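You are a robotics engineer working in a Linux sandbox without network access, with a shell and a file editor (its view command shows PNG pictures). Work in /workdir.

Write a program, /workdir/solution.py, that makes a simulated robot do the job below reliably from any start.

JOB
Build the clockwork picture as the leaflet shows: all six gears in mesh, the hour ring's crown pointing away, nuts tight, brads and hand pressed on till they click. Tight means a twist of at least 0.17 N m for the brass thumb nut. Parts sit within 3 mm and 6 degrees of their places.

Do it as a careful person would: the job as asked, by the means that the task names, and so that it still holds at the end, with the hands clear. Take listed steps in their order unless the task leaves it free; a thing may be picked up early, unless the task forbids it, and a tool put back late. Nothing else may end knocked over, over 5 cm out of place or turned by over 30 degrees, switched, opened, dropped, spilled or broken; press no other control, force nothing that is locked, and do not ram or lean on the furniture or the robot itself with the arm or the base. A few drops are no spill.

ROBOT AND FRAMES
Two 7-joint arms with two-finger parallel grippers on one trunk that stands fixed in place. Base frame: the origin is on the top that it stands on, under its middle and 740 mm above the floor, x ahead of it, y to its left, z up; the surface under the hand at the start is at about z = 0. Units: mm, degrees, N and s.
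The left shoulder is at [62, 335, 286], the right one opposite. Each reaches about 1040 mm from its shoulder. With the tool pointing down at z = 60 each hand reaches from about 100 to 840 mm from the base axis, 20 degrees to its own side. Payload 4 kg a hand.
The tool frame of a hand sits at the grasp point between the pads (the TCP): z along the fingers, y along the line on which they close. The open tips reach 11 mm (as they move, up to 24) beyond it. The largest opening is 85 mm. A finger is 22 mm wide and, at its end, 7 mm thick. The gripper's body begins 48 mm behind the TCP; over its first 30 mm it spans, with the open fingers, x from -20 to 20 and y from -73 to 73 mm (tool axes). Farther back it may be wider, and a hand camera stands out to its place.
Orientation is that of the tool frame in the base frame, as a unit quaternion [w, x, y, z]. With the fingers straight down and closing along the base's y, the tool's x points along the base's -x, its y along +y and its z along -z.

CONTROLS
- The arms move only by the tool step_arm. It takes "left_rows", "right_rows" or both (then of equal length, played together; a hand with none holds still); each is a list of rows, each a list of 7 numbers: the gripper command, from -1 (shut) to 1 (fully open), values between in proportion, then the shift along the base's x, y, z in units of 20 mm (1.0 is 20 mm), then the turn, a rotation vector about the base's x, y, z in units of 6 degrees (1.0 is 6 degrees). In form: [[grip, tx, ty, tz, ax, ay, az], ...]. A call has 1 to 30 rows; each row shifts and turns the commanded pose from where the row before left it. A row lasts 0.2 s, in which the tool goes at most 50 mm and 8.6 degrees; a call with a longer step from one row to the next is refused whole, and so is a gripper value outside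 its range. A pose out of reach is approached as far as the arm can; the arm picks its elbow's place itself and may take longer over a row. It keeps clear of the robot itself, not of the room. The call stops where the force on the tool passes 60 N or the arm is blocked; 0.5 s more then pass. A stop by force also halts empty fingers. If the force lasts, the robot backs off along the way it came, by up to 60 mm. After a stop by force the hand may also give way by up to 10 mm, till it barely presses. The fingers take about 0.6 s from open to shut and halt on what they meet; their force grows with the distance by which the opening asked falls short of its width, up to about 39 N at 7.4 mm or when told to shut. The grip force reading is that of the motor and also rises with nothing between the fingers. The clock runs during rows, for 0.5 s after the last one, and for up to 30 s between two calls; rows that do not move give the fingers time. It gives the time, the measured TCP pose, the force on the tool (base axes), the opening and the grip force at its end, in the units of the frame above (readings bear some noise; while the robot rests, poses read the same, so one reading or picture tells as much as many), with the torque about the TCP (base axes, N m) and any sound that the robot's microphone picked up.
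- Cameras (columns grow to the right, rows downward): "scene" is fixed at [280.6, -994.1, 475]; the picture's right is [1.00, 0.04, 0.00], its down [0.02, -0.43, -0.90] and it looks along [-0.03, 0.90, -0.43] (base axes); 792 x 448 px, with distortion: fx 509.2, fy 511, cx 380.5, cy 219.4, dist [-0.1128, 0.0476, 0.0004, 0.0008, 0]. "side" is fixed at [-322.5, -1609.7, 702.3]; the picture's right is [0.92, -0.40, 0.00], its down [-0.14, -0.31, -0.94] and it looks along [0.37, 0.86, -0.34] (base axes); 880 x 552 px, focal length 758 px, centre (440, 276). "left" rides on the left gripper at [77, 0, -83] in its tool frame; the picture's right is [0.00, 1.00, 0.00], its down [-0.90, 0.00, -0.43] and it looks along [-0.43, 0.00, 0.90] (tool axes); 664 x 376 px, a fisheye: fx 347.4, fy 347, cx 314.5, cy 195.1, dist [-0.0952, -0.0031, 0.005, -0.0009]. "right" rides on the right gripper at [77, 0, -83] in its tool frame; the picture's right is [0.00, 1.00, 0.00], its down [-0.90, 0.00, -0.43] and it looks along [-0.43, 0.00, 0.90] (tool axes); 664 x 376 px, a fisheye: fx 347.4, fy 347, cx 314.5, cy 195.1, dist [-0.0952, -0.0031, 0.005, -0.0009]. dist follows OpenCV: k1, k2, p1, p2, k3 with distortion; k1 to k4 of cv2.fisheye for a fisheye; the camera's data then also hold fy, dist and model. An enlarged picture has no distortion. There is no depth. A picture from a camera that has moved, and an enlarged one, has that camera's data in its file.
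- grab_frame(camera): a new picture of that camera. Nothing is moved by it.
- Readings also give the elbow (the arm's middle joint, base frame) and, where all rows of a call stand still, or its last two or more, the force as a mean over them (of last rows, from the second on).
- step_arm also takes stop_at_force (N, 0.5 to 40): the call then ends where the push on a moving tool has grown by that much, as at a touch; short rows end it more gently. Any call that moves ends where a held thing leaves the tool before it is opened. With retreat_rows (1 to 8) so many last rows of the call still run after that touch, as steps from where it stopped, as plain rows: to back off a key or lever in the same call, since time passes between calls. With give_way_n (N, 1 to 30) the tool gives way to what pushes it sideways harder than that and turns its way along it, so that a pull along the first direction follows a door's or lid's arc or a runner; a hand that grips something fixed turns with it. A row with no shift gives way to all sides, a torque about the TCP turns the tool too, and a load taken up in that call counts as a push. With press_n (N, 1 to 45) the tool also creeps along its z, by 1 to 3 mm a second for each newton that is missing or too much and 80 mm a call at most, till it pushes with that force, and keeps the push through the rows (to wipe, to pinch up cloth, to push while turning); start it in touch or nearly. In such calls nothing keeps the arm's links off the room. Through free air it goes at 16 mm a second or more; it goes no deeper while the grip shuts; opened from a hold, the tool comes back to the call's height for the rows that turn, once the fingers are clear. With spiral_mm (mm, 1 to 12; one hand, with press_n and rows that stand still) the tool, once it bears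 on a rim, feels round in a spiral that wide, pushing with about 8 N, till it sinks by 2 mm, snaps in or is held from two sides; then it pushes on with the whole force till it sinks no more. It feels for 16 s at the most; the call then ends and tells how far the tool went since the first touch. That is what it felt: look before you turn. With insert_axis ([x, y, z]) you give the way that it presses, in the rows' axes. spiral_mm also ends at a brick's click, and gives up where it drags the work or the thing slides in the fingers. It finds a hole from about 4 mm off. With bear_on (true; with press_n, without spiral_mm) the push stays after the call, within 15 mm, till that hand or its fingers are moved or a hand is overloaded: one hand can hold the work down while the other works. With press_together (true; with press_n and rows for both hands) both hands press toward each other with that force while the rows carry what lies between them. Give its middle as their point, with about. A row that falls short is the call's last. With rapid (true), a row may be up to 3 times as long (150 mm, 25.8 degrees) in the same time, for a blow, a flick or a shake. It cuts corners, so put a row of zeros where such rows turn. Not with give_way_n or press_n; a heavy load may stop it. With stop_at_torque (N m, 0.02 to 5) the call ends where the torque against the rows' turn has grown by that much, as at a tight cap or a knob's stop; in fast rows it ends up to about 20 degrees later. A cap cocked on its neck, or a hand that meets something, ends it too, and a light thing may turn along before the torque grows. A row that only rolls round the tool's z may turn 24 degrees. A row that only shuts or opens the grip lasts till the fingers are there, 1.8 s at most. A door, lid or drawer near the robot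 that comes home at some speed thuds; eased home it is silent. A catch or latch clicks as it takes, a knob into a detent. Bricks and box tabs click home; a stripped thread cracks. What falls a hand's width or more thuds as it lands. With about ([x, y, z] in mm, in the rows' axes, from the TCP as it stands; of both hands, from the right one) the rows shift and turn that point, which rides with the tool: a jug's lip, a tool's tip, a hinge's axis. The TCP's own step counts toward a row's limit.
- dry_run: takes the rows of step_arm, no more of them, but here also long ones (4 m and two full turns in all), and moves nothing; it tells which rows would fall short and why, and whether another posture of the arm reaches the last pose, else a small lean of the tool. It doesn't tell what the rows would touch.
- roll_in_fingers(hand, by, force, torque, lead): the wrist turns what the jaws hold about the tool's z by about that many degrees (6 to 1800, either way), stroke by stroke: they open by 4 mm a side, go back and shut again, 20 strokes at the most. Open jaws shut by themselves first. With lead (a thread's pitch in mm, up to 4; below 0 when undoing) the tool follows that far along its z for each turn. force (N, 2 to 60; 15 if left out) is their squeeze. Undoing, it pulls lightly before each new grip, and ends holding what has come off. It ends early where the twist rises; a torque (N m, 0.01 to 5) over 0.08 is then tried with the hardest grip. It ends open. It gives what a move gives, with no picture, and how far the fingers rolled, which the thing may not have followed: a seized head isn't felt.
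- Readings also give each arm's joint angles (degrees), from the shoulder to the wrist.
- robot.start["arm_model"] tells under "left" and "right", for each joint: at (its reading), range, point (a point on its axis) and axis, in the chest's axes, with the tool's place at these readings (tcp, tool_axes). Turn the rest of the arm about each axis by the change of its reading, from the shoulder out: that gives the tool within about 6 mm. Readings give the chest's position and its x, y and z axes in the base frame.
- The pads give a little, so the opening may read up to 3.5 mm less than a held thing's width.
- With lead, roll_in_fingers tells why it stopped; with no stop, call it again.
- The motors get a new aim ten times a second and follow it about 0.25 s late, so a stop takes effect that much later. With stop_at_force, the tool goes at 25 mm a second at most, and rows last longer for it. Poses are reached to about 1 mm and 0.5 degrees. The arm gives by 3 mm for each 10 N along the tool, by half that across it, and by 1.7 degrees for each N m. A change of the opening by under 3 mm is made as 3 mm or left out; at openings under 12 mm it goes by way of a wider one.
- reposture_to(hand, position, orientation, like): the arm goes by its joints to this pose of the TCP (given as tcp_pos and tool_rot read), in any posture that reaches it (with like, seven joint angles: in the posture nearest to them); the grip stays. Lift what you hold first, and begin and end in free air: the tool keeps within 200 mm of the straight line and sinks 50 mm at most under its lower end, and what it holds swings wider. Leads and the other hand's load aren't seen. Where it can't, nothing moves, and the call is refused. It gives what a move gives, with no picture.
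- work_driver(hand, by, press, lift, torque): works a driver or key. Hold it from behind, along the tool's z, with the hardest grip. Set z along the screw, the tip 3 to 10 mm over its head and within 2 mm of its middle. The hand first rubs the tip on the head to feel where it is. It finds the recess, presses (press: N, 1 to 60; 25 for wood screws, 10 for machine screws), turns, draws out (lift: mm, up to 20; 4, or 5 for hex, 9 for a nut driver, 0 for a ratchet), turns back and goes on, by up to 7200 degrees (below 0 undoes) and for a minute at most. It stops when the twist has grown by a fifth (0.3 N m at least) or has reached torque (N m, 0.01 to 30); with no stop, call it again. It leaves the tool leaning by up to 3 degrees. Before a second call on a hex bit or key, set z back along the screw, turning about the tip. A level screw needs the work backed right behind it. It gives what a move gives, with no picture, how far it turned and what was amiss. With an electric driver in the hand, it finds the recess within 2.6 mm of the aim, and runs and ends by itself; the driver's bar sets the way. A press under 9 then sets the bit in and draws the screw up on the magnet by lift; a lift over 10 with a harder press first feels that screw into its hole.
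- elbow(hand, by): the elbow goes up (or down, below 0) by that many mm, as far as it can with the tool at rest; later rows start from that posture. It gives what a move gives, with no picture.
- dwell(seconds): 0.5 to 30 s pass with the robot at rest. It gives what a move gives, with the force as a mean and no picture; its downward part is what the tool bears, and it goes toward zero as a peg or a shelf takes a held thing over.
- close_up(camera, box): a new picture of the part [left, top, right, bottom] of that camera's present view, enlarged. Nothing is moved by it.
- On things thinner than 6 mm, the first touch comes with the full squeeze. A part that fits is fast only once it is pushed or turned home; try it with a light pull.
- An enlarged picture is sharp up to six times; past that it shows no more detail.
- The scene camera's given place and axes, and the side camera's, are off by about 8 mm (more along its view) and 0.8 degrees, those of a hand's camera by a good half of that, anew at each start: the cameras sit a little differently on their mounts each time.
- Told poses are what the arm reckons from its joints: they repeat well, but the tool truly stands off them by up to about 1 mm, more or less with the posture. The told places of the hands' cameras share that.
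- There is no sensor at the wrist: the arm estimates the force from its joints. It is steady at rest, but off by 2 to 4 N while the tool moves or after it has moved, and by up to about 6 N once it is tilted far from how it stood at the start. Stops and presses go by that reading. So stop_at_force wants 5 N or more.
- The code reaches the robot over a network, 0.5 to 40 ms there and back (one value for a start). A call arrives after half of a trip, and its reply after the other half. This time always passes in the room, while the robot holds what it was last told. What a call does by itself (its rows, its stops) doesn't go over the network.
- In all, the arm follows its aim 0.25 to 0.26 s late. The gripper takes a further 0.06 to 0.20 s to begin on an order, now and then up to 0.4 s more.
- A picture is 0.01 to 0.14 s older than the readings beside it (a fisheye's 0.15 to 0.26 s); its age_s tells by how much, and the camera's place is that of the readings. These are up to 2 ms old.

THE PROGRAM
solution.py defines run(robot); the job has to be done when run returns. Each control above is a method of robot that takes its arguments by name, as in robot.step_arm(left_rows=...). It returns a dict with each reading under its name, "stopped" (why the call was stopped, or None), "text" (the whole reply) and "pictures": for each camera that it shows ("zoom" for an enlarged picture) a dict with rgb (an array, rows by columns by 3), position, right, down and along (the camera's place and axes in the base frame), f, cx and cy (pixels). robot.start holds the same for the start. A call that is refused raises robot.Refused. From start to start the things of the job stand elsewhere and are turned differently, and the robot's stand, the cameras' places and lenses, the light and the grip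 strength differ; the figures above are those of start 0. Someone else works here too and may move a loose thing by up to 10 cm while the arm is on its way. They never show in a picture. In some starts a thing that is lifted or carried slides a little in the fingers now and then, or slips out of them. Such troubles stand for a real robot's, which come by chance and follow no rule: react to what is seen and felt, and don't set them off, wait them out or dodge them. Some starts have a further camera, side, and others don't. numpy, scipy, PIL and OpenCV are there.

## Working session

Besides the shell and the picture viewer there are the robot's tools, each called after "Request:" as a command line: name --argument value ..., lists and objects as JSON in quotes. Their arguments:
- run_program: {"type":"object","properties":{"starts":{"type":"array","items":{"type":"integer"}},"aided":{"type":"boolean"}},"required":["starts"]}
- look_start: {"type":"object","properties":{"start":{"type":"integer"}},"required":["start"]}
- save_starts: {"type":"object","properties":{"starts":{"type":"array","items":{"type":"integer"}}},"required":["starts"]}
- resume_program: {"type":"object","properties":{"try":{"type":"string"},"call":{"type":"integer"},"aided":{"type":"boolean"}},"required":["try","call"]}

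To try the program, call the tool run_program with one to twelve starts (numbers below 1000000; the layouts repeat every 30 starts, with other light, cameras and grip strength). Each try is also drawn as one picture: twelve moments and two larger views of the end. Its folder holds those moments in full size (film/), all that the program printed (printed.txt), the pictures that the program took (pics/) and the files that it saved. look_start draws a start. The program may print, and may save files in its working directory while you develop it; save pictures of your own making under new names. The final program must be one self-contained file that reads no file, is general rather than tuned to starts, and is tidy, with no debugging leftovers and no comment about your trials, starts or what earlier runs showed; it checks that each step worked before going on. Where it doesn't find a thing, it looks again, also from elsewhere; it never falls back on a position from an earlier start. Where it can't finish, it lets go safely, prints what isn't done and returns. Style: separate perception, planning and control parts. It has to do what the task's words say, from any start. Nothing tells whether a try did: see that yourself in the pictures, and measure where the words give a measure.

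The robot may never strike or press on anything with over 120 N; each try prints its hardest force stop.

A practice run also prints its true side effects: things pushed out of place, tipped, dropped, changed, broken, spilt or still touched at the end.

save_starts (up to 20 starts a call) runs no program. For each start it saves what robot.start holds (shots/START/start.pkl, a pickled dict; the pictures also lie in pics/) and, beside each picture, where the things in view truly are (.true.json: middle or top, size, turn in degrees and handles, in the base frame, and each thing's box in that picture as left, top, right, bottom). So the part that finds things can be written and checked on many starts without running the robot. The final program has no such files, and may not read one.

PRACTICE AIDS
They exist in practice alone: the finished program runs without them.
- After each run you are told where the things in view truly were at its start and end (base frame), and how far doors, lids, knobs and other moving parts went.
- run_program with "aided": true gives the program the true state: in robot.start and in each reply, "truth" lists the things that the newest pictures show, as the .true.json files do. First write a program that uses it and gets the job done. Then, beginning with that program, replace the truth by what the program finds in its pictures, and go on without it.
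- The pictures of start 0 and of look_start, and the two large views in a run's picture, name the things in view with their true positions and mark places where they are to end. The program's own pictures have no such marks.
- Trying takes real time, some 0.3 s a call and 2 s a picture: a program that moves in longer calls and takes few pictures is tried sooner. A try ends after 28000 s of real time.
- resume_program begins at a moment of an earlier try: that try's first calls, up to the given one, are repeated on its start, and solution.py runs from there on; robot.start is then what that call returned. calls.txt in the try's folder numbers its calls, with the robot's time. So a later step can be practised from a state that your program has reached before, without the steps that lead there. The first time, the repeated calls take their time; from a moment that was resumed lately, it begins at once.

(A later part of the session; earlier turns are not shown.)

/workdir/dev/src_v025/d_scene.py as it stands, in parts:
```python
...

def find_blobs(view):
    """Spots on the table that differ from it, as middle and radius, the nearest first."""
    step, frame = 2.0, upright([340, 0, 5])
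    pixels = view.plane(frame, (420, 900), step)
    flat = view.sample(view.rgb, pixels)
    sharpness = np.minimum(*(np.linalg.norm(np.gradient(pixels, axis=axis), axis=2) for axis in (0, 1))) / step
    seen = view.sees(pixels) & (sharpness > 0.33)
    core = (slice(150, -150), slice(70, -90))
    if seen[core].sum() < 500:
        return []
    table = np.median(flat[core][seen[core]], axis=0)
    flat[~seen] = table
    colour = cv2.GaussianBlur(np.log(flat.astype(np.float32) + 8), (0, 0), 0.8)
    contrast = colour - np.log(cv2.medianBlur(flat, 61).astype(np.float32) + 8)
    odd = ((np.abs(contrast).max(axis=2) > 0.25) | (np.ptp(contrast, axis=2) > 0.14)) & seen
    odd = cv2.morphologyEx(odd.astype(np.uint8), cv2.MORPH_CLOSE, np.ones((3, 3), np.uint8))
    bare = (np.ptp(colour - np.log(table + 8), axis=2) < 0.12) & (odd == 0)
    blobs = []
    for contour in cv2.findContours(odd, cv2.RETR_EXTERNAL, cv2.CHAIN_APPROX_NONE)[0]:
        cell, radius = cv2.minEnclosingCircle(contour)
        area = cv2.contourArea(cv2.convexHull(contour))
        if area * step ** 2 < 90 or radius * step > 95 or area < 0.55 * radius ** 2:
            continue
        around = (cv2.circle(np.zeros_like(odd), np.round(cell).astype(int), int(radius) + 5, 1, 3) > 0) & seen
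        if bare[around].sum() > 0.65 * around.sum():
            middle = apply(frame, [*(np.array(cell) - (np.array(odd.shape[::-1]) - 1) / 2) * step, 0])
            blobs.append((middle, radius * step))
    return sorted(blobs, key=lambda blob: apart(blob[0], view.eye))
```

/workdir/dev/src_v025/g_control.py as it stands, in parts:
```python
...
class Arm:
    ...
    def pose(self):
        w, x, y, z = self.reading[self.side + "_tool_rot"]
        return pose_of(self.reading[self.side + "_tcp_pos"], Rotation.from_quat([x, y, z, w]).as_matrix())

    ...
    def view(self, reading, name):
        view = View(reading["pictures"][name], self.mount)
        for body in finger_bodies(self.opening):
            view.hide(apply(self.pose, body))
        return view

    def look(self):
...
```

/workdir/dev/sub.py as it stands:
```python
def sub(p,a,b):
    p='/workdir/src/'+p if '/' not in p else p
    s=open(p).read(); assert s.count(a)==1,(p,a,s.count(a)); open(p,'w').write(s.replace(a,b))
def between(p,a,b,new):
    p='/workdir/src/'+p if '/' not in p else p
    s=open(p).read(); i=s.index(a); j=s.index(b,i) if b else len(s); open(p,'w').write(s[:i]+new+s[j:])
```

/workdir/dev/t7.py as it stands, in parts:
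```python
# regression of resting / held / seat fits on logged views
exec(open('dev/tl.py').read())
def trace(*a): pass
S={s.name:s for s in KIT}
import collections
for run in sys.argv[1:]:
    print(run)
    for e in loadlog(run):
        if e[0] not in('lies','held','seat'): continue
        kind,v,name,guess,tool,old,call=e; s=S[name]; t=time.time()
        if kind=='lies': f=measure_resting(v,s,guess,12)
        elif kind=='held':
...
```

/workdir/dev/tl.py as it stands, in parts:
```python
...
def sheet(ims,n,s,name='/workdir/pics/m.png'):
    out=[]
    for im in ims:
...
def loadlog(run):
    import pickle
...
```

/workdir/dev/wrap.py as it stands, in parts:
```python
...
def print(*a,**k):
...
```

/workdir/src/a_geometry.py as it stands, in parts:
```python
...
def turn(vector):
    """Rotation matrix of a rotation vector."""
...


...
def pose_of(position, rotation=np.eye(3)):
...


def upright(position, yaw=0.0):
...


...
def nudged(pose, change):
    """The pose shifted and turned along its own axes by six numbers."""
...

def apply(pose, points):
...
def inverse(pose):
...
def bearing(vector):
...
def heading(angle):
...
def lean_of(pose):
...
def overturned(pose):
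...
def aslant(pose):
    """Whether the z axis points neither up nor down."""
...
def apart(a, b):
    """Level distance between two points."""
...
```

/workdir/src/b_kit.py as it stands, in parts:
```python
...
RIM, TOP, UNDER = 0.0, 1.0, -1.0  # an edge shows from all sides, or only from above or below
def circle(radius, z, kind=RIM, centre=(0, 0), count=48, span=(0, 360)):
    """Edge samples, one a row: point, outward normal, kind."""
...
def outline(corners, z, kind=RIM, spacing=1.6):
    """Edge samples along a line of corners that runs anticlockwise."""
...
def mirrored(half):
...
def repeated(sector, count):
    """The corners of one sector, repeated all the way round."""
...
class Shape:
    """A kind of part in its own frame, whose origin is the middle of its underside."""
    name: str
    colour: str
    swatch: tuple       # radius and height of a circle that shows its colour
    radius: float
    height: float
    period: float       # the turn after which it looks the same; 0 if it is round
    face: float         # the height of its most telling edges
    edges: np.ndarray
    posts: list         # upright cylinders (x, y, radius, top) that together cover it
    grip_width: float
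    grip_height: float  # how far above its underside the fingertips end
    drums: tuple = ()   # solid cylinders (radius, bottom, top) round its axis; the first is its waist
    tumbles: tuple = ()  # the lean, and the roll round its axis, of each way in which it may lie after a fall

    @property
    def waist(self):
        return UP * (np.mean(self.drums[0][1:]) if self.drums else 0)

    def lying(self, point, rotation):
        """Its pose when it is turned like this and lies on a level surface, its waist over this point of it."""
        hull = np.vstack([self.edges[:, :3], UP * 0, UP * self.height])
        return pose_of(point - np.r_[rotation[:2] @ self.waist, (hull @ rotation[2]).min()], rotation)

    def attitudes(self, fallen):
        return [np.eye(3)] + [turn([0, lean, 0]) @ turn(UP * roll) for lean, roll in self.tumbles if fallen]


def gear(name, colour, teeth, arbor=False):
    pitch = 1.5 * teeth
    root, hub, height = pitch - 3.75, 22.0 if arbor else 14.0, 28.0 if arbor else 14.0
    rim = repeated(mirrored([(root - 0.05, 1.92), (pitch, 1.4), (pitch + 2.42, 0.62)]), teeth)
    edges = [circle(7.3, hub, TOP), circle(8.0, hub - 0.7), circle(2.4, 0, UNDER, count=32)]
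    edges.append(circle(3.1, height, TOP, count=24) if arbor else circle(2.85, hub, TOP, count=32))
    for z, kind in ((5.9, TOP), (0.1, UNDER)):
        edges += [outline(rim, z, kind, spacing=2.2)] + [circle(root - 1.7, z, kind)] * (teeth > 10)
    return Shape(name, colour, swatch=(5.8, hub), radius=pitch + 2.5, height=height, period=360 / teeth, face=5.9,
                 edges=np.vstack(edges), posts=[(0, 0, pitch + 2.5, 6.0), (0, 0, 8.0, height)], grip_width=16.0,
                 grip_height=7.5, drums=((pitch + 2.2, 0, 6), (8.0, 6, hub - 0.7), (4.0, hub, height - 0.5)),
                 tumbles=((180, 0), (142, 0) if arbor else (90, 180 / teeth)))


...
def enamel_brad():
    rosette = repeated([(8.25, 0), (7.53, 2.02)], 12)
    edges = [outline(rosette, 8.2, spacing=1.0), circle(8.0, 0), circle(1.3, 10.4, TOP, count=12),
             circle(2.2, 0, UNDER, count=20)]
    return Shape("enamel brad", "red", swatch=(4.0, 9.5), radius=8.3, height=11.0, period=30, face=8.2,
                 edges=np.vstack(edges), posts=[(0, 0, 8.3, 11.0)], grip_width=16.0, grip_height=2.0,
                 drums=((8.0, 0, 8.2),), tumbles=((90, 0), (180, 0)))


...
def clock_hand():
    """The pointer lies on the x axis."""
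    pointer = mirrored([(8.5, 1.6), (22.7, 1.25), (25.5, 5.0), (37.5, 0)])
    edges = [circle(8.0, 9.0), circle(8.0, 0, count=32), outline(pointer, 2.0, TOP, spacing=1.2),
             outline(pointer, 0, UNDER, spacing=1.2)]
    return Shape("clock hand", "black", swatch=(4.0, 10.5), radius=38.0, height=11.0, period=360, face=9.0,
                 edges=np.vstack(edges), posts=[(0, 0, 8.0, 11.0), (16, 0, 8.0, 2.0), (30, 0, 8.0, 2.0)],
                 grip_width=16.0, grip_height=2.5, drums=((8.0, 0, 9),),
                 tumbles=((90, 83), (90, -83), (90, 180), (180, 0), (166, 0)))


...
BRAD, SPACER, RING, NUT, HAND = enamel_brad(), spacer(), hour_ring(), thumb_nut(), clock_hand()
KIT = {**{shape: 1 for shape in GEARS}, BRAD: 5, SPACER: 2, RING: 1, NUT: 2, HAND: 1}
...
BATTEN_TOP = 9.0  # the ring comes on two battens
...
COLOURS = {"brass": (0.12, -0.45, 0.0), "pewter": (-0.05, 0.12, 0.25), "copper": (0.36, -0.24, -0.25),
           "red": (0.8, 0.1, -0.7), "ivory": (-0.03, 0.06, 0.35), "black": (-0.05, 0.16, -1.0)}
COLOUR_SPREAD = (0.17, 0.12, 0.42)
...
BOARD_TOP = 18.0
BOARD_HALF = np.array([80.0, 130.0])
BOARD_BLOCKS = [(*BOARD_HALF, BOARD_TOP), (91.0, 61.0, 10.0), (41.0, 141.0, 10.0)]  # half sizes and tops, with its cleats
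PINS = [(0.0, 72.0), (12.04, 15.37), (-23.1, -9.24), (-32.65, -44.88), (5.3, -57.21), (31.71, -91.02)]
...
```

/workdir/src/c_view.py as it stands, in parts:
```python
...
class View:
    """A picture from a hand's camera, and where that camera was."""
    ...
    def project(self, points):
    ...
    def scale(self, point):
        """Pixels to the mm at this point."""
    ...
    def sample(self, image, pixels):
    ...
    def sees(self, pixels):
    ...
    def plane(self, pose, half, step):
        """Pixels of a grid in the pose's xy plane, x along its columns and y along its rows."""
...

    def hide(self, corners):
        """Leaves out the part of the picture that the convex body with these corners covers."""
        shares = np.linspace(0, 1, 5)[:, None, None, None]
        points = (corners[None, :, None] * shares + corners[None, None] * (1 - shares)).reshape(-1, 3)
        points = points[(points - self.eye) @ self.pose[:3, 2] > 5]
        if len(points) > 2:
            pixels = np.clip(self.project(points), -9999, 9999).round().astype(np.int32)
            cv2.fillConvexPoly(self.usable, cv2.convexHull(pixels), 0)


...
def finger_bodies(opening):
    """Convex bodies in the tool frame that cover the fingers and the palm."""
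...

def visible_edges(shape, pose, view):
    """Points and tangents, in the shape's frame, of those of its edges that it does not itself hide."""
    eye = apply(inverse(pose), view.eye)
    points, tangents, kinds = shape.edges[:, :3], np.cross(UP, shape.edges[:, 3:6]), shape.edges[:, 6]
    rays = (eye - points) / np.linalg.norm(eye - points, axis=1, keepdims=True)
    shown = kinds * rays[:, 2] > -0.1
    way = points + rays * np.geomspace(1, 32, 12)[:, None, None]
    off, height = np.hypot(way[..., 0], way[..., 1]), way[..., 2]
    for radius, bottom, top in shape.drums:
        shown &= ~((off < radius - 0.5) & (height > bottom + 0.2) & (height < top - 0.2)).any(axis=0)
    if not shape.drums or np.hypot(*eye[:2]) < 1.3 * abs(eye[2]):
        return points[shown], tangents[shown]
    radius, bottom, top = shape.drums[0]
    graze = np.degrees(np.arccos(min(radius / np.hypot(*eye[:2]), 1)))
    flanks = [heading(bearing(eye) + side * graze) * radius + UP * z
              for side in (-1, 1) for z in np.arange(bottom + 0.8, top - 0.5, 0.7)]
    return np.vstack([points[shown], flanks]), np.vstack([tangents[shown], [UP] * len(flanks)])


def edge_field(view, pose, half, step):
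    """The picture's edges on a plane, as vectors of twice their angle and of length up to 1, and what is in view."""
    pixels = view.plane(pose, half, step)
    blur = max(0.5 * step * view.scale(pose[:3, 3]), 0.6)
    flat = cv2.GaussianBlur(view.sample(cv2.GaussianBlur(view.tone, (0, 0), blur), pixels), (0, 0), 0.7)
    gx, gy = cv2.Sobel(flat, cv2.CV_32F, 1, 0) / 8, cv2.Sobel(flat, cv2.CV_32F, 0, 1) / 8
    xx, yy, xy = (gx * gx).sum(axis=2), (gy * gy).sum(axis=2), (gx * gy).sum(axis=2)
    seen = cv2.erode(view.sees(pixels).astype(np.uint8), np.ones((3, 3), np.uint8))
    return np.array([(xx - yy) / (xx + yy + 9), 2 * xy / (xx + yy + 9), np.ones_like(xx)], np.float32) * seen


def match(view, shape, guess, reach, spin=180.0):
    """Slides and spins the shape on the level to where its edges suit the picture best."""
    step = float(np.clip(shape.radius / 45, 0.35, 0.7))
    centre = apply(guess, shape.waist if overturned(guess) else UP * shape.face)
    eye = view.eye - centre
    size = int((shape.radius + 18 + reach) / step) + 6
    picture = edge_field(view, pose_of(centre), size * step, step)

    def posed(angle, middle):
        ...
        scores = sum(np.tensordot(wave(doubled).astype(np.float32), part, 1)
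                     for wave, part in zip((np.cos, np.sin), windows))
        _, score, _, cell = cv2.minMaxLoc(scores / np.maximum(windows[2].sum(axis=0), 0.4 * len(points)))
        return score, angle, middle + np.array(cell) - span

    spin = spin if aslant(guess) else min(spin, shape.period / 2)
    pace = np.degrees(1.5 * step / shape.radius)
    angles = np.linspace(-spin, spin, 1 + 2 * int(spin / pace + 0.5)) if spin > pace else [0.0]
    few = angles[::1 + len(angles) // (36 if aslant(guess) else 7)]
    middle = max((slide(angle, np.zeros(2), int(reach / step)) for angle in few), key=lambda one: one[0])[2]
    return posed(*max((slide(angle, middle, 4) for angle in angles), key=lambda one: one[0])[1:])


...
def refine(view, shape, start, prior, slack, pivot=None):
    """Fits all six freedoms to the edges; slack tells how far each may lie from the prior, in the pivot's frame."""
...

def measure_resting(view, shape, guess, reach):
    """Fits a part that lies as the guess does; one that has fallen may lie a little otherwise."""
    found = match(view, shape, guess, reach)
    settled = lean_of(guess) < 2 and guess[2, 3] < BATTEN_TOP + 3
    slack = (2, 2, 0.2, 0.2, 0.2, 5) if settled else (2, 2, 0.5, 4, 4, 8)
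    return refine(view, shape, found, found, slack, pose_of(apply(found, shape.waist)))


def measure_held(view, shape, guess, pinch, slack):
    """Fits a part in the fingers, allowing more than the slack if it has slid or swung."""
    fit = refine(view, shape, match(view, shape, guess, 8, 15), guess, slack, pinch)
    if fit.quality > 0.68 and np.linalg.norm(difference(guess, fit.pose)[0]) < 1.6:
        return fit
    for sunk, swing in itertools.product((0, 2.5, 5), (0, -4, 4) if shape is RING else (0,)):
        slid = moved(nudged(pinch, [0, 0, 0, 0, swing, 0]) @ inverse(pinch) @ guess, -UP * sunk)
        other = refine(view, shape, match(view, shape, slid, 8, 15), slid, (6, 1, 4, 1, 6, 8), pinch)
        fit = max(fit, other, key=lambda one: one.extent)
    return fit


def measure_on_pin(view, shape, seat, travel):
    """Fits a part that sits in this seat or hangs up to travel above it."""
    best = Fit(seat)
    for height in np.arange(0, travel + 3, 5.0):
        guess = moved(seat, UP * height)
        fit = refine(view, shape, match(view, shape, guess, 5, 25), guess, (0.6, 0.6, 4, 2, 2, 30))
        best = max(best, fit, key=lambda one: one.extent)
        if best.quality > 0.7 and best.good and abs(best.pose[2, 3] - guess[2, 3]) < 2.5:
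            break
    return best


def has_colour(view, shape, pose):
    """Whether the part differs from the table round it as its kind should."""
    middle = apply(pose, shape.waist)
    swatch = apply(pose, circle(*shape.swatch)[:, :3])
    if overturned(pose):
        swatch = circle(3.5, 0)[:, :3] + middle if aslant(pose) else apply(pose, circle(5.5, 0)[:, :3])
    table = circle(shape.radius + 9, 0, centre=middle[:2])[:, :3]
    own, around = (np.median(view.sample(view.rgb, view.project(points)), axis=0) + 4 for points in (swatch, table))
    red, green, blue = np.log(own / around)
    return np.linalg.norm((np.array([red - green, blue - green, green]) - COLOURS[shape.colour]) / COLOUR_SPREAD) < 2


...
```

View /workdir/pics/m.png

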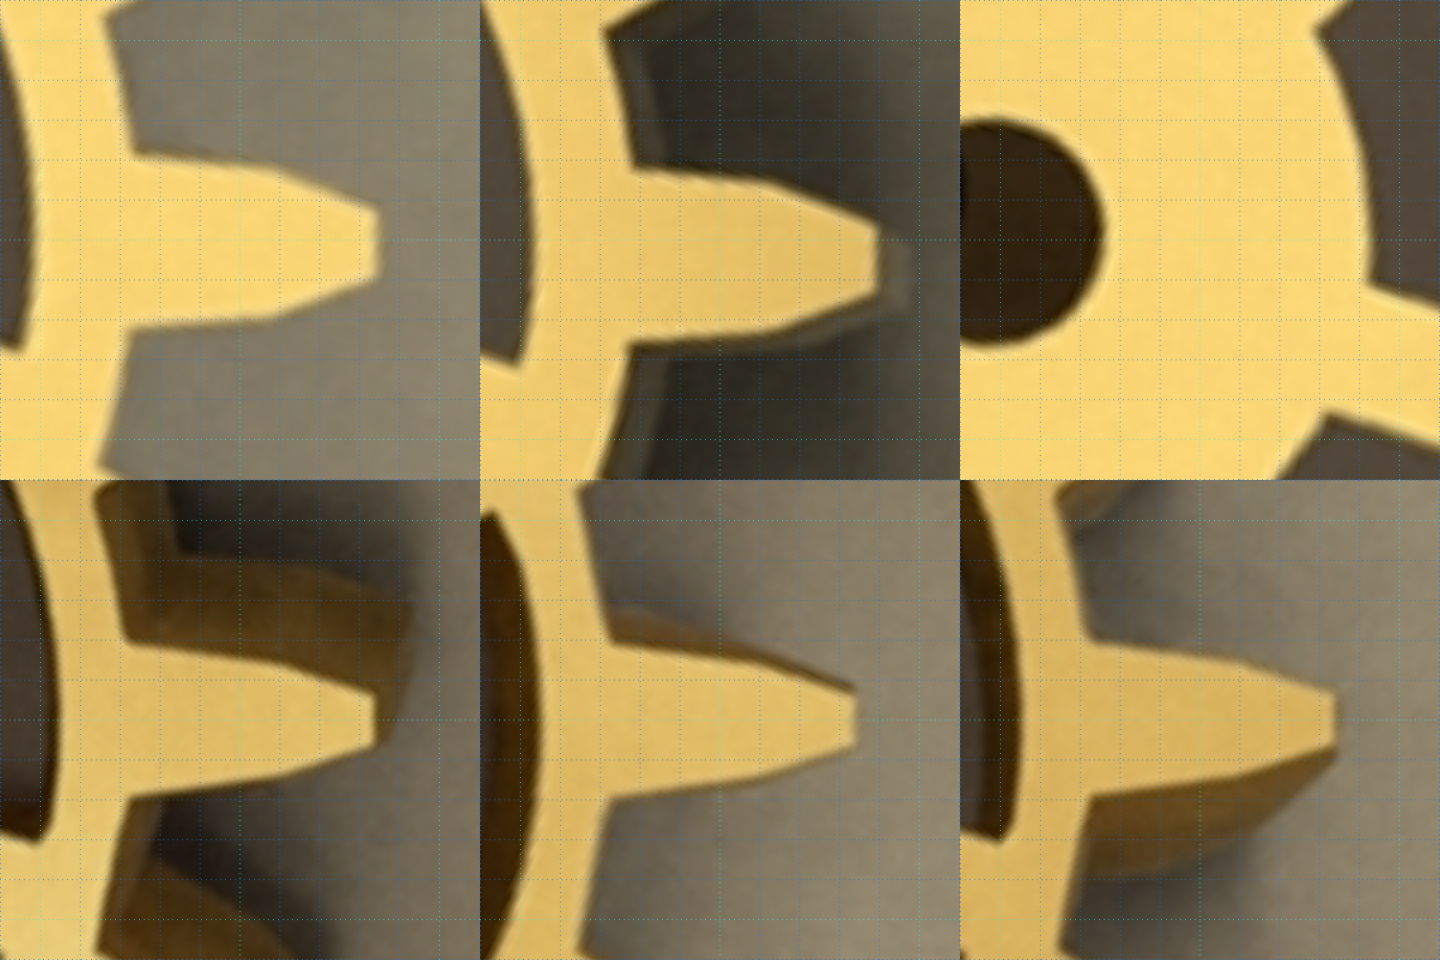

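```bash
cd /workdir; cp -r src dev/src_v027; cat > /tmp/e1.py <<'E'
exec(open('/workdir/dev/sub.py').read())
# ---------------- kit
between('b_kit.py','    drums: tuple = ()','def gear(','''    drums: tuple = ()   # solid cylinders (radius, bottom, top) round its axis; the first is its waist
    dome: tuple = ()    # the profile (radius, height) of its cap
    tumbles: tuple = ()  # the lean, and the roll round its axis, of each way in which it may lie after a fall

    @property
    def waist(self):
        return UP * (np.mean(self.drums[0][1:]) if self.drums else 0)

    @property
    def walls(self):
        """Its round faces, as the two ends of their profiles."""
        return [((r, bottom), (r, top)) for r, bottom, top in self.drums] + list(zip(self.dome, self.dome[1:]))

    def depth(self, rotation):
        """How far below its waist it reaches when it is turned like this."""
        hull = np.vstack([self.edges[:, :3], UP * 0, UP * self.height])
        return -((hull - self.waist) @ rotation[2, :3]).min()

    def lying(self, point, rotation):
        """Its pose when it is turned like this and lies on a level surface, its waist over this point of it."""
        return pose_of(point + UP * self.depth(rotation) - rotation @ self.waist, rotation)

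    def attitudes(self, fallen):
        tumbles = [(way * lean, roll) for lean, roll in self.tumbles if fallen for way in (1, -1)[:1 + (lean < 170)]]
        return [np.eye(3)] + [turn([0, abs(lean), 0]) @ turn(UP * roll) if lean > 0 else
                              turn(UP * 180) @ turn([0, -lean, 0]) @ turn(UP * roll) for lean, roll in tumbles]


''')
between('b_kit.py','        tumbles = [(way','\n\ndef gear(','''        return [np.eye(3)] + [turn(UP * yaw) @ turn([0, lean, 0]) @ turn(UP * roll)
                              for lean, roll in self.tumbles if fallen for yaw in (0, 180)[:1 + (lean < 170)]]
''')
between('b_kit.py','    rim = repeated(mirrored','    return Shape(name, colour','''    edges = [circle(7.3, hub, TOP), circle(8.0, hub - 0.7), circle(9.4, 0, UNDER), circle(2.85, 0, UNDER, count=32)]
    edges.append(circle(3.1, height, TOP, count=24) if arbor else circle(2.85, hub, TOP, count=32))
    for z, kind, widths, rim in ((5.9, TOP, (1.92, 1.4, 0.62), 1.7), (0.1, UNDER, (2.2, 1.87, 0.83), 2.45)):
        tooth = mirrored(list(zip((root - 0.05, pitch, pitch + 2.42), widths)))
        edges += [outline(repeated(tooth, teeth), z, kind, spacing=2.2)] + [circle(root - rim, z, kind)] * (teeth > 10)
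''')
sub('b_kit.py','tumbles=((180, 0), (142, 0) if arbor else (90, 180 / teeth)))','tumbles=((20, 0), (180, 0), (142, 0) if arbor else (90, 180 / teeth)))')
sub('b_kit.py','drums=((8.0, 0, 8.2),), tumbles','drums=((8.0, 0, 8.2),), dome=((8.0, 8.3), (5.5, 10.1), (0, 10.9)), tumbles')
sub('b_kit.py','drums=((8.0, 0, 9),),','drums=((8.0, 2, 9), (8.0, 0, 2.4)),')
sub('b_kit.py','BOARD_BLOCKS = [(*BOARD_HALF, BOARD_TOP), (91.0, 61.0, 10.0), (41.0, 141.0, 10.0)]  # half sizes and tops, with its cleats',
 '# Half sizes and tops of the board and of the cleats round it.\nBOARD_BLOCKS = [(*BOARD_HALF + 1, BOARD_TOP), (91.0, 61.0, 10.0), (41.0, 141.0, 10.0)]')
# ---------------- view
sub('c_view.py','''    def hide(self, corners):
        """Leaves out the part of the picture that the convex body with these corners covers."""
        shares = np.linspace(0, 1, 5)[:, None, None, None]
        points = (corners[None, :, None] * shares + corners[None, None] * (1 - shares)).reshape(-1, 3)
        points = points[(points - self.eye) @ self.pose[:3, 2] > 5]
        if len(points) > 2:
            pixels = np.clip(self.project(points), -9999, 9999).round().astype(np.int32)
            cv2.fillConvexPoly(self.usable, cv2.convexHull(pixels), 0)
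''','''    def without(self, bodies):
        """The picture, less what these convex bodies cover; each is given by its corners."""
        other = copy.copy(self)
        other.usable = self.usable.copy()
        shares = np.linspace(0, 1, 5)[:, None, None, None]
        for corners in bodies:
            points = (corners[None, :, None] * shares + corners[None, None] * (1 - shares)).reshape(-1, 3)
            points = points[(points - self.eye) @ self.pose[:3, 2] > 5]
            if len(points) > 2:
                pixels = np.clip(self.project(points), -9999, 9999).round().astype(np.int32)
                cv2.fillConvexPoly(other.usable, cv2.convexHull(pixels), 0)
        return other
''')
between('c_view.py','def visible_edges','def edge_field','''def silhouette(shape, eye):
    """Points and tangents of the lines along which the sight from this eye grazes the shape's round faces."""
    rows, off = [], np.hypot(*eye[:2])
    for ((r0, z0), (r1, z1)), side in itertools.product(shape.walls, (-1, 1)) if off > 1.3 * abs(eye[2]) else ():
        graze = (r0 + (r1 - r0) / (z1 - z0) * (eye[2] - z0)) / off
        if abs(graze) < 0.9:
            outwards = heading(bearing(eye) + side * np.degrees(np.arccos(graze)))
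            foot, line = outwards * r0 + UP * z0, outwards * (r1 - r0) + UP * (z1 - z0)
            length = np.linalg.norm(line)
            rows += [[*(foot + line * way / length), *line / length] for way in np.arange(0.8, length - 0.5, 0.7)]
    return np.array(rows).reshape(-1, 6)


def visible_edges(shape, pose, view):
    """Points and tangents, in the shape's frame, of those of its edges that it does not itself hide."""
    eye = apply(inverse(pose), view.eye)
    sights = eye - shape.edges[:, :3]
    edges = shape.edges[shape.edges[:, 6] * sights[:, 2] > -0.1 * np.linalg.norm(sights, axis=1)]
    points, tangents = np.hsplit(np.r_[np.c_[edges[:, :3], np.cross(UP, edges[:, 3:6])], silhouette(shape, eye)], 2)
    rays = (eye - points) / np.linalg.norm(eye - points, axis=1, keepdims=True)
    way = points + rays * np.geomspace(1, 32, 12)[:, None, None]
    off, height = np.hypot(way[..., 0], way[..., 1]), way[..., 2]
    shown = np.ones(len(points), bool)
    for radius, bottom, top in shape.drums:
        shown &= ~((off < radius - 0.5) & (height > bottom + 0.2) & (height < top - 0.2)).any(axis=0)
    return points[shown], tangents[shown]


''')
sub('c_view.py','def match(view, shape, guess, reach, spin=180.0):','def match(view, shape, guess, reach, spin):')
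sub('c_view.py','few = angles[::1 + len(angles) // (36 if aslant(guess) else 7)]','few = angles[::1 + len(angles) // (18 if aslant(guess) else 7)]')
between('c_view.py','def measure_resting','def measure_held','''def measure_resting(view, shape, guess, reach, spin):
    """Fits a part that lies as the guess does, or else one that leans on something."""
    found = match(view, shape, guess, reach, spin)
    pivot = pose_of(apply(found, shape.waist))
    rolls = (0, 1 / 3, 2 / 3) if aslant(guess) and 0 < shape.period < 360 else (0,)
    starts = [nudged(found, [0, 0, 0, 0, 0, roll * shape.period]) for roll in rolls]

    def best(*slack):
        return max((refine(view, shape, start, start, slack, pivot) for start in starts), key=lambda fit: fit.extent)

    lying = best(2, 2, 0.2, 0.2, 0.2, 5) if lean_of(guess) < 1 else best(2, 2, 0.4, 4, 4, 8)
    leaning = lying if lying.quality > 0.72 else best(3, 3, 3, 10, 10, 10)
    return leaning if leaning.extent > lying.extent + 0.08 else lying


''')
sub('c_view.py','''        best = max(best, fit, key=lambda one: one.extent)
        if best.quality > 0.7''','''        if fit.extent > best.extent and fit.pose[2, 3] > seat[2, 3] - 4:
            best = fit
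        if best.quality > 0.7''')
between('c_view.py','def has_colour',None,'''def colour_miss(rgb, table, colour):
    """How far these colours lie from a part's, going by the table's; 1 is the usual scatter."""
    red, green, blue = np.moveaxis(np.log((rgb + 4.0) / (table + 4.0)), -1, 0)
    return np.linalg.norm((np.stack([red - green, blue - green, green], -1) - COLOURS[colour]) / COLOUR_SPREAD, axis=-1)


def has_colour(view, shape, pose):
    """Whether the part differs from the table round it as its kind should."""
    middle = apply(pose, shape.waist)
    swatch = apply(pose, circle(*shape.swatch)[:, :3])
    if overturned(pose):
        swatch = circle(3.5, 0)[:, :3] + middle if aslant(pose) else apply(pose, circle(5.5, 0)[:, :3])
    table = circle(shape.radius + 9, 0, centre=middle[:2])[:, :3]
    own, around = (np.median(view.sample(view.rgb, view.project(points)), axis=0) for points in (swatch, table))
    return colour_miss(own, around, shape.colour) < (3 if overturned(pose) else 2)


def locate(view, shape, points, reach, fallen):
    """The best fit of this kind of part lying near any of these points; None if none will do."""
    fits = [measure_resting(view, shape, shape.lying(point, attitude), reach, 95 if aslant(attitude) else 180)
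            for point in points for attitude in shape.attitudes(fallen)]
    best = max(fits, key=lambda fit: fit.quality * fit.extent)
    trace("      fits", shape.name, [(round(lean_of(fit.pose)), int(fit.support), round(float(fit.quality), 2), round(float(fit.extent), 2)) for fit in fits]) if fallen else None
    return best if best.good and best.extent > 0.5 else None


def identify(view, middle, radius, lost):
    """The kind and pose of the part in this spot of the table, or None; the lost kind may lie any way up."""
    best = (0.0, None)
    for shape in KIT:
        if (0.4 if shape is lost else 0.55) * shape.radius - 2 < radius < 1.4 * shape.radius + 14:
            points = [np.r_[middle[:2], height] for height in ((BATTEN_TOP, 0.0) if shape is RING else (0.0,))]
            reach = 8 + 0.45 * shape.radius + 0.6 * max(radius - shape.radius, 0)
            fit = locate(view, shape, points, reach, shape is lost)
            if fit and fit.quality * fit.support > best[0] and has_colour(view, shape, fit.pose):
                best = (fit.quality * fit.support, (shape, fit.pose))
    return best[1]
''')
# ---------------- scene
between('d_scene.py','def find_blobs',None,'''class Chart:
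    """A picture as a map of the table."""

    STEP, FRAME = 2.0, upright([340, 0, 5])

    def __init__(self, view):
        pixels = view.plane(self.FRAME, (420, 900), self.STEP)
        sharpness = np.minimum(*(np.linalg.norm(np.gradient(pixels, axis=axis), axis=2) for axis in (0, 1))) / self.STEP
        self.eye, self.rgb = view.eye, view.sample(view.rgb, pixels)
        self.seen = view.sees(pixels) & (sharpness > 0.33)
        core = self.rgb[150:-150, 70:-90][self.seen[150:-150, 70:-90]]
        self.table = np.median(core, axis=0) if len(core) > 500 else None  # the colour of the bare table

    def point(self, cell):
        return apply(self.FRAME, [*(np.array(cell) - (np.array(self.seen.shape[::-1]) - 1) / 2) * self.STEP, 0])

    def blobs(self):
        """Things that stand free on the table, as middle and radius, the nearest first."""
        flat = np.where(self.seen[..., None], self.rgb, self.table).astype(np.uint8)
        colour = cv2.GaussianBlur(np.log(flat.astype(np.float32) + 8), (0, 0), 0.8)
        contrast = colour - np.log(cv2.medianBlur(flat, 61).astype(np.float32) + 8)
        odd = ((np.abs(contrast).max(axis=2) > 0.25) | (np.ptp(contrast, axis=2) > 0.14)) & self.seen
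        odd = cv2.morphologyEx(odd.astype(np.uint8), cv2.MORPH_CLOSE, np.ones((3, 3), np.uint8))
        bare = (np.ptp(colour - np.log(self.table + 8), axis=2) < 0.12) & (odd == 0)
        blobs = []
        for contour in cv2.findContours(odd, cv2.RETR_EXTERNAL, cv2.CHAIN_APPROX_NONE)[0]:
            cell, radius = cv2.minEnclosingCircle(contour)
            area = cv2.contourArea(cv2.convexHull(contour))
            if area * self.STEP ** 2 < 90 or radius * self.STEP > 95 or area < 0.55 * radius ** 2:
                continue
            around = cv2.circle(np.zeros_like(odd), np.round(cell).astype(int), int(radius) + 5, 1, 3) * self.seen > 0
            if bare[around].sum() > 0.65 * around.sum():
                blobs.append((self.point(cell), radius * self.STEP))
        return sorted(blobs, key=lambda blob: apart(blob[0], self.eye))

    def spots(self, colour, table):
        """Points that have a part's colour, whatever lies round them, the likeliest first."""
        like = np.exp(-colour_miss(self.rgb, table, colour) ** 2 / 4) * self.seen
        like = cv2.GaussianBlur(like.astype(np.float32), (0, 0), 2.2)
        cells = np.argwhere((like > 0.2) & (like == cv2.dilate(like, np.ones((13, 13), np.uint8))))
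        trace("    spots", [(self.point(cell[::-1])[:2].round().tolist(), round(float(like[tuple(cell)]), 2)) for cell in sorted(cells, key=lambda cell: -like[tuple(cell)])[:8]])
        return [self.point(cell[::-1]) for cell in sorted(cells, key=lambda cell: -like[tuple(cell)])]
''')
sub('g_control.py','''        view = View(reading["pictures"][name], self.mount)
        for body in finger_bodies(self.opening):
            view.hide(apply(self.pose, body))
        return view
''','''        fingers = [apply(self.pose, body) for body in finger_bodies(self.opening)]
        return View(reading["pictures"][name], self.mount).without(fingers)
''')
E
python /tmp/e1.py; sed -i 's/f=measure_resting(v,s,guess,12)/f=measure_resting(v,s,guess,12,180)/' dev/t7.py; python dev/t6.py | cut -c1-250
```

```text
      fits clock hand [(0, 41, 0.34, 0.34), (91, 118, 0.83, 0.83), (90, 43, 0.31, 0.31), (90, 60, 0.5, 0.5), (89, 84, 0.61, 0.61), (90, 57, 0.47, 0.47), (88, 75, 0.55, 0.55), (177, 49, 0.43, 0.43), (166, 54, 0.47, 0.47), (168, 29, 0.25, 0.25)]
   -> clock hand [ 185.67 -283.28    7.99] 31 1.8
      fits clock hand [(4, 55, 0.46, 0.46), (91, 100, 0.7, 0.7), (92, 59, 0.43, 0.43), (90, 73, 0.51, 0.51), (88, 68, 0.5, 0.5), (90, 70, 0.49, 0.49), (91, 72, 0.53, 0.53), (178, 46, 0.4, 0.4), (168, 54, 0.47, 0.47), (165, 29, 0.25, 0.25)]
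   -> clock hand [ 186.12 -283.62    7.97] 31 1.7
      fits clock hand [(0, 55, 0.45, 0.45), (91, 108, 0.76, 0.76), (89, 49, 0.36, 0.36), (91, 68, 0.48, 0.48), (92, 86, 0.63, 0.63), (90, 68, 0.48, 0.48), (91, 72, 0.53, 0.53), (179, 53, 0.46, 0.46), (167, 41, 0.36, 0.36), (165, 35, 0.31, 0.31)]
   -> clock hand [ 185.73 -283.69    7.95] 31 1.7
      fits largest brass gear [(0, 304, 0.87, 0.87), (19, 173, 0.5, 0.5), (21, 116, 0.33, 0.33), (179, 98, 0.32, 0.32), (143, 111, 0.36, 0.36), (146, 148, 0.48, 0.48)]
   -> largest brass gear [ 190.35 -591.96    2.91] -41 1.8
      fits largest brass gear [(0, 313, 0.9, 0.9), (20, 54, 0.16, 0.16), (19, 136, 0.39, 0.39), (179, 71, 0.23, 0.23), (143, 108, 0.35, 0.35), (142, 80, 0.26, 0.26)]
   -> largest brass gear [ 190.05 -591.92    2.86] -169 1.7
      fits largest brass gear [(0, 300, 0.86, 0.86), (20, 135, 0.39, 0.39), (19, 90, 0.26, 0.26), (176, 66, 0.21, 0.21), (142, 93, 0.3, 0.3), (145, 119, 0.39, 0.39)]
   -> largest brass gear [ 189.98 -591.9     2.91] 31 1.7
      fits medium brass gear [(0, 103, 0.34, 0.34), (22, 79, 0.26, 0.26), (18, 73, 0.24, 0.24), (178, 193, 0.76, 0.76), (92, 67, 0.19, 0.19), (90, 98, 0.23, 0.23)]
   -> medium brass gear [ 396.14 -487.19   11.28] 160 1.7
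      fits medium brass gear [(0, 96, 0.32, 0.32), (18, 70, 0.24, 0.23), (20, 72, 0.24, 0.24), (178, 183, 0.74, 0.72), (92, 41, 0.13, 0.13), (89, 30, 0.09, 0.09)]
   -> medium brass gear [ 396.21 -487.09   11.34] 58 1.8
      fits medium brass gear [(0, 94, 0.32, 0.31), (20, 67, 0.22, 0.22), (21, 67, 0.22, 0.22), (178, 184, 0.75, 0.72), (91, 69, 0.2, 0.2), (88, 75, 0.18, 0.18)]
   -> medium brass gear [ 395.86 -487.04   11.37] -110 1.8
      fits copper spacer [(5, 41, 0.36, 0.36), (90, 149, 0.87, 0.87), (90, 149, 0.87, 0.87)]
   -> copper spacer [ 378.56 -637.31    7.52] 51 0.4
      fits copper spacer [(0, 41, 0.35, 0.35), (90, 144, 0.93, 0.93), (90, 145, 0.94, 0.94)]
   -> copper spacer [ 378.74 -637.25    7.43] -129 0.3
      fits copper spacer [(0, 25, 0.22, 0.22), (90, 146, 0.94, 0.94), (90, 143, 0.92, 0.92)]
   -> copper spacer [ 378.58 -636.93    7.39] 51 0.3
      fits enamel brad [(0, 32, 0.36, 0.36), (90, 87, 0.76, 0.76), (90, 85, 0.69, 0.69), (178, 31, 0.32, 0.32)]
   -> enamel brad [ 154.56 -262.15    8.08] -3 0.6
      fits enamel brad [(0, 29, 0.33, 0.33), (90, 65, 0.57, 0.57), (90, 72, 0.59, 0.59), (178, 27, 0.28, 0.28)]
   -> None None None 0.7
      fits enamel brad [(0, 33, 0.38, 0.38), (90, 77, 0.67, 0.67), (90, 83, 0.67, 0.67), (179, 43, 0.45, 0.45)]
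   -> enamel brad [ 154.92 -262.24    8.05] -3 0.6
      fits brass thumb nut [(0, 34, 0.28, 0.28), (91, 205, 0.81, 0.81), (90, 115, 0.47, 0.47), (179, 53, 0.31, 0.31), (39, 48, 0.39, 0.39), (41, 51, 0.31, 0.31)]
   -> brass thumb nut [ 315.92 -463.3    12.59] 63 1.2
      fits brass thumb nut [(0, 30, 0.25, 0.25), (90, 109, 0.44, 0.44), (91, 92, 0.48, 0.48), (179, 57, 0.34, 0.34), (37, 35, 0.28, 0.28), (39, 52, 0.42, 0.42)]
   -> None None None 1.2
      fits brass thumb nut [(0, 35, 0.29, 0.29), (90, 137, 0.77, 0.77), (90, 76, 0.4, 0.4), (177, 46, 0.27, 0.27), (38, 37, 0.3, 0.3), (40, 40, 0.33, 0.33)]
   -> brass thumb nut [ 316.21 -463.06   12.61] 62 1.4
      fits enamel brad [(0, 69, 0.64, 0.64), (90, 48, 0.32, 0.32), (90, 46, 0.35, 0.35), (180, 45, 0.42, 0.42)]
   -> enamel brad [ 478.07 -314.47    4.13] 95 0.7
      fits enamel brad [(0, 85, 0.96, 0.96), (90, 40, 0.35, 0.35), (88, 46, 0.4, 0.4), (180, 61, 0.63, 0.63)]
   -> enamel brad [ 477.63 -314.46    4.13] 170 0.6
      fits enamel brad [(0, 28, 0.26, 0.26), (89, 74, 0.49, 0.49), (89, 104, 0.81, 0.81), (179, 39, 0.36, 0.36)]
   -> enamel brad [ 289.51 -399.19   12.09] -117 0.7
      fits enamel brad [(6, 37, 0.42, 0.42), (90, 89, 0.77, 0.77), (89, 97, 0.8, 0.8), (178, 31, 0.32, 0.32)]
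   -> enamel brad [ 289.27 -398.4     9.72] -117 0.6
      fits brass thumb nut [(0, 30, 0.25, 0.25), (91, 164, 0.85, 0.85), (90, 87, 0.48, 0.48), (178, 58, 0.34, 0.34), (40, 47, 0.39, 0.39), (39, 47, 0.34, 0.34)]
   -> brass thumb nut [ 385.42 -309.18   12.6 ] 56 1.2
      fits brass thumb nut [(0, 35, 0.29, 0.29), (90, 143, 0.8, 0.8), (88, 101, 0.53, 0.53), (179, 53, 0.31, 0.31), (39, 42, 0.3, 0.3), (40, 42, 0.34, 0.34)]
   -> brass thumb nut [ 385.5  -308.97   12.66] 57 1.3
      fits copper spacer [(0, 94, 0.87, 0.82), (90, 53, 0.34, 0.34), (90, 56, 0.36, 0.36)]
   -> copper spacer [ 230.25 -389.76    7.  ] 75 0.4
      fits copper spacer [(0, 114, 0.98, 0.98), (90, 75, 0.48, 0.48), (90, 79, 0.51, 0.51)]
   -> copper spacer [ 230.29 -389.8     6.99] 92 0.4
      fits enamel brad [(0, 22, 0.23, 0.23), (91, 95, 0.74, 0.74), (89, 100, 0.67, 0.67), (178, 22, 0.22, 0.22)]
   -> enamel brad [444.88 309.62   8.05] -4 0.6
      fits enamel brad [(0, 20, 0.23, 0.23), (93, 92, 0.71, 0.71), (88, 89, 0.6, 0.6), (177, 19, 0.2, 0.2)]
   -> enamel brad [445.26 309.43   8.11] -3 0.7
      fits brass thumb nut [(0, 83, 0.68, 0.68), (94, 63, 0.36, 0.36), (89, 74, 0.38, 0.38), (180, 142, 0.84, 0.84), (38, 36, 0.3, 0.3), (39, 74, 0.43, 0.43)]
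   -> brass thumb nut [264.29 190.64   5.52] 179 1.3
      fits brass thumb nut [(10, 74, 0.61, 0.61), (88, 101, 0.42, 0.42), (89, 98, 0.4, 0.4), (180, 137, 0.81, 0.81), (37, 75, 0.46, 0.46), (38, 39, 0.32, 0.32)]
   -> brass thumb nut [263.54 190.7    5.54] 8 1.3
```

View /workdir/pics/m.png

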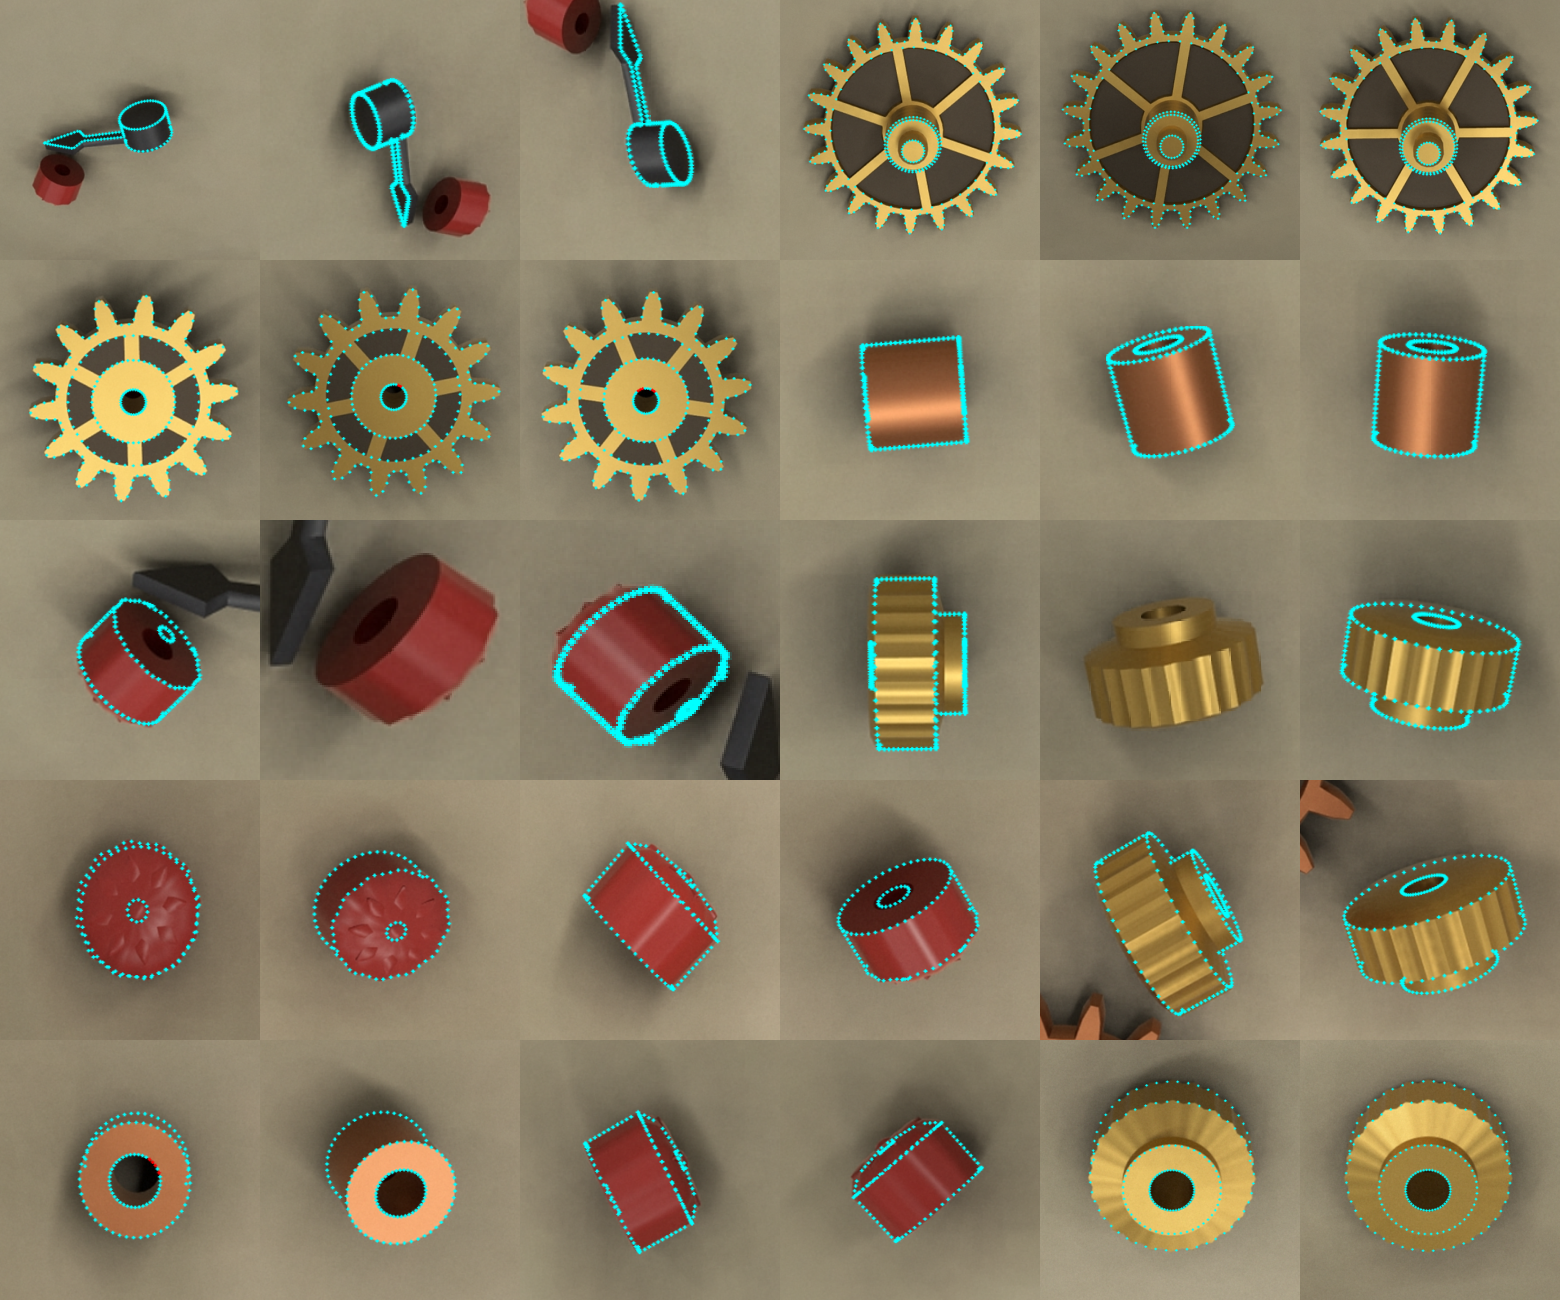

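```bash
cd /workdir; cat > dev/t11.py <<'E'
exec(open('dev/tl.py').read())
def trace(*a): pass
A=[(e[1],e[2],e[3]) for e in loadlog('027_start4') if e[0]=='fallen']
B=[(e[1],e[2],e[3][:3,3]) for e in loadlog('026_start4') if e[0]=='fallen']
br=[x for x in A if x[1]=='brad']; nu=[x for x in A if x[1]=='nut']; b2=[x for x in B if x[1]=='enamel brad']
cases=[(br[0],BRAD,177),(br[2],BRAD,177),(b2[2],BRAD,-117),(b2[3],BRAD,-117),(b2[4],BRAD,-4),(b2[5],BRAD,-4),(nu[0],NUT,62),(nu[1],NUT,62)]
ims=[]
for (v,_,p),s,yaw in cases:
    g=s.lying(p,turn(UP*yaw)@turn([0,90,0])); m=match(v,s,g,8,10); piv=pose_of(apply(m,s.waist))
    f=max((refine(v,s,st,st,(2,2,.1,1,1,8),piv) for st in [nudged(m,[0,0,0,0,0,k*s.period/3]) for k in range(3)]),key=lambda f:f.extent); print(round(f.quality,2),apply(f.pose,s.waist))
    c=v.project(apply(f.pose,s.waist)); k=(s.radius+3.5)*v.scale(apply(f.pose,s.waist)); Z=190/k
    M=np.array([[Z,0,190-Z*c[0]],[0,Z,190-Z*c[1]]]); im=cv2.warpAffine(v.rgb,M,(380,380),flags=cv2.INTER_CUBIC); im=(255*(im/255.)**0.7).astype(np.uint8)
    for u in v.project(apply(f.pose,visible_edges(s,f.pose,v)[0])): cv2.circle(im,tuple(((u*Z+M[:,2])*16).astype(int).tolist()),20,(0,255,255),-1,cv2.LINE_AA,4)
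    ims.append(im)
sheet(ims,4,380)
E
python dev/t11.py
```

```text
0.71 [ 154.53 -262.19    8.07]
0.65 [ 154.92 -262.33    8.07]
0.63 [ 289.74 -399.42    8.07]
0.72 [ 289.05 -399.19    8.07]
0.72 [444.88 309.61   8.07]
0.61 [445.35 309.42   8.07]
0.84 [ 315.88 -463.28   12.47]
0.84 [ 316.58 -462.93   12.47]
```

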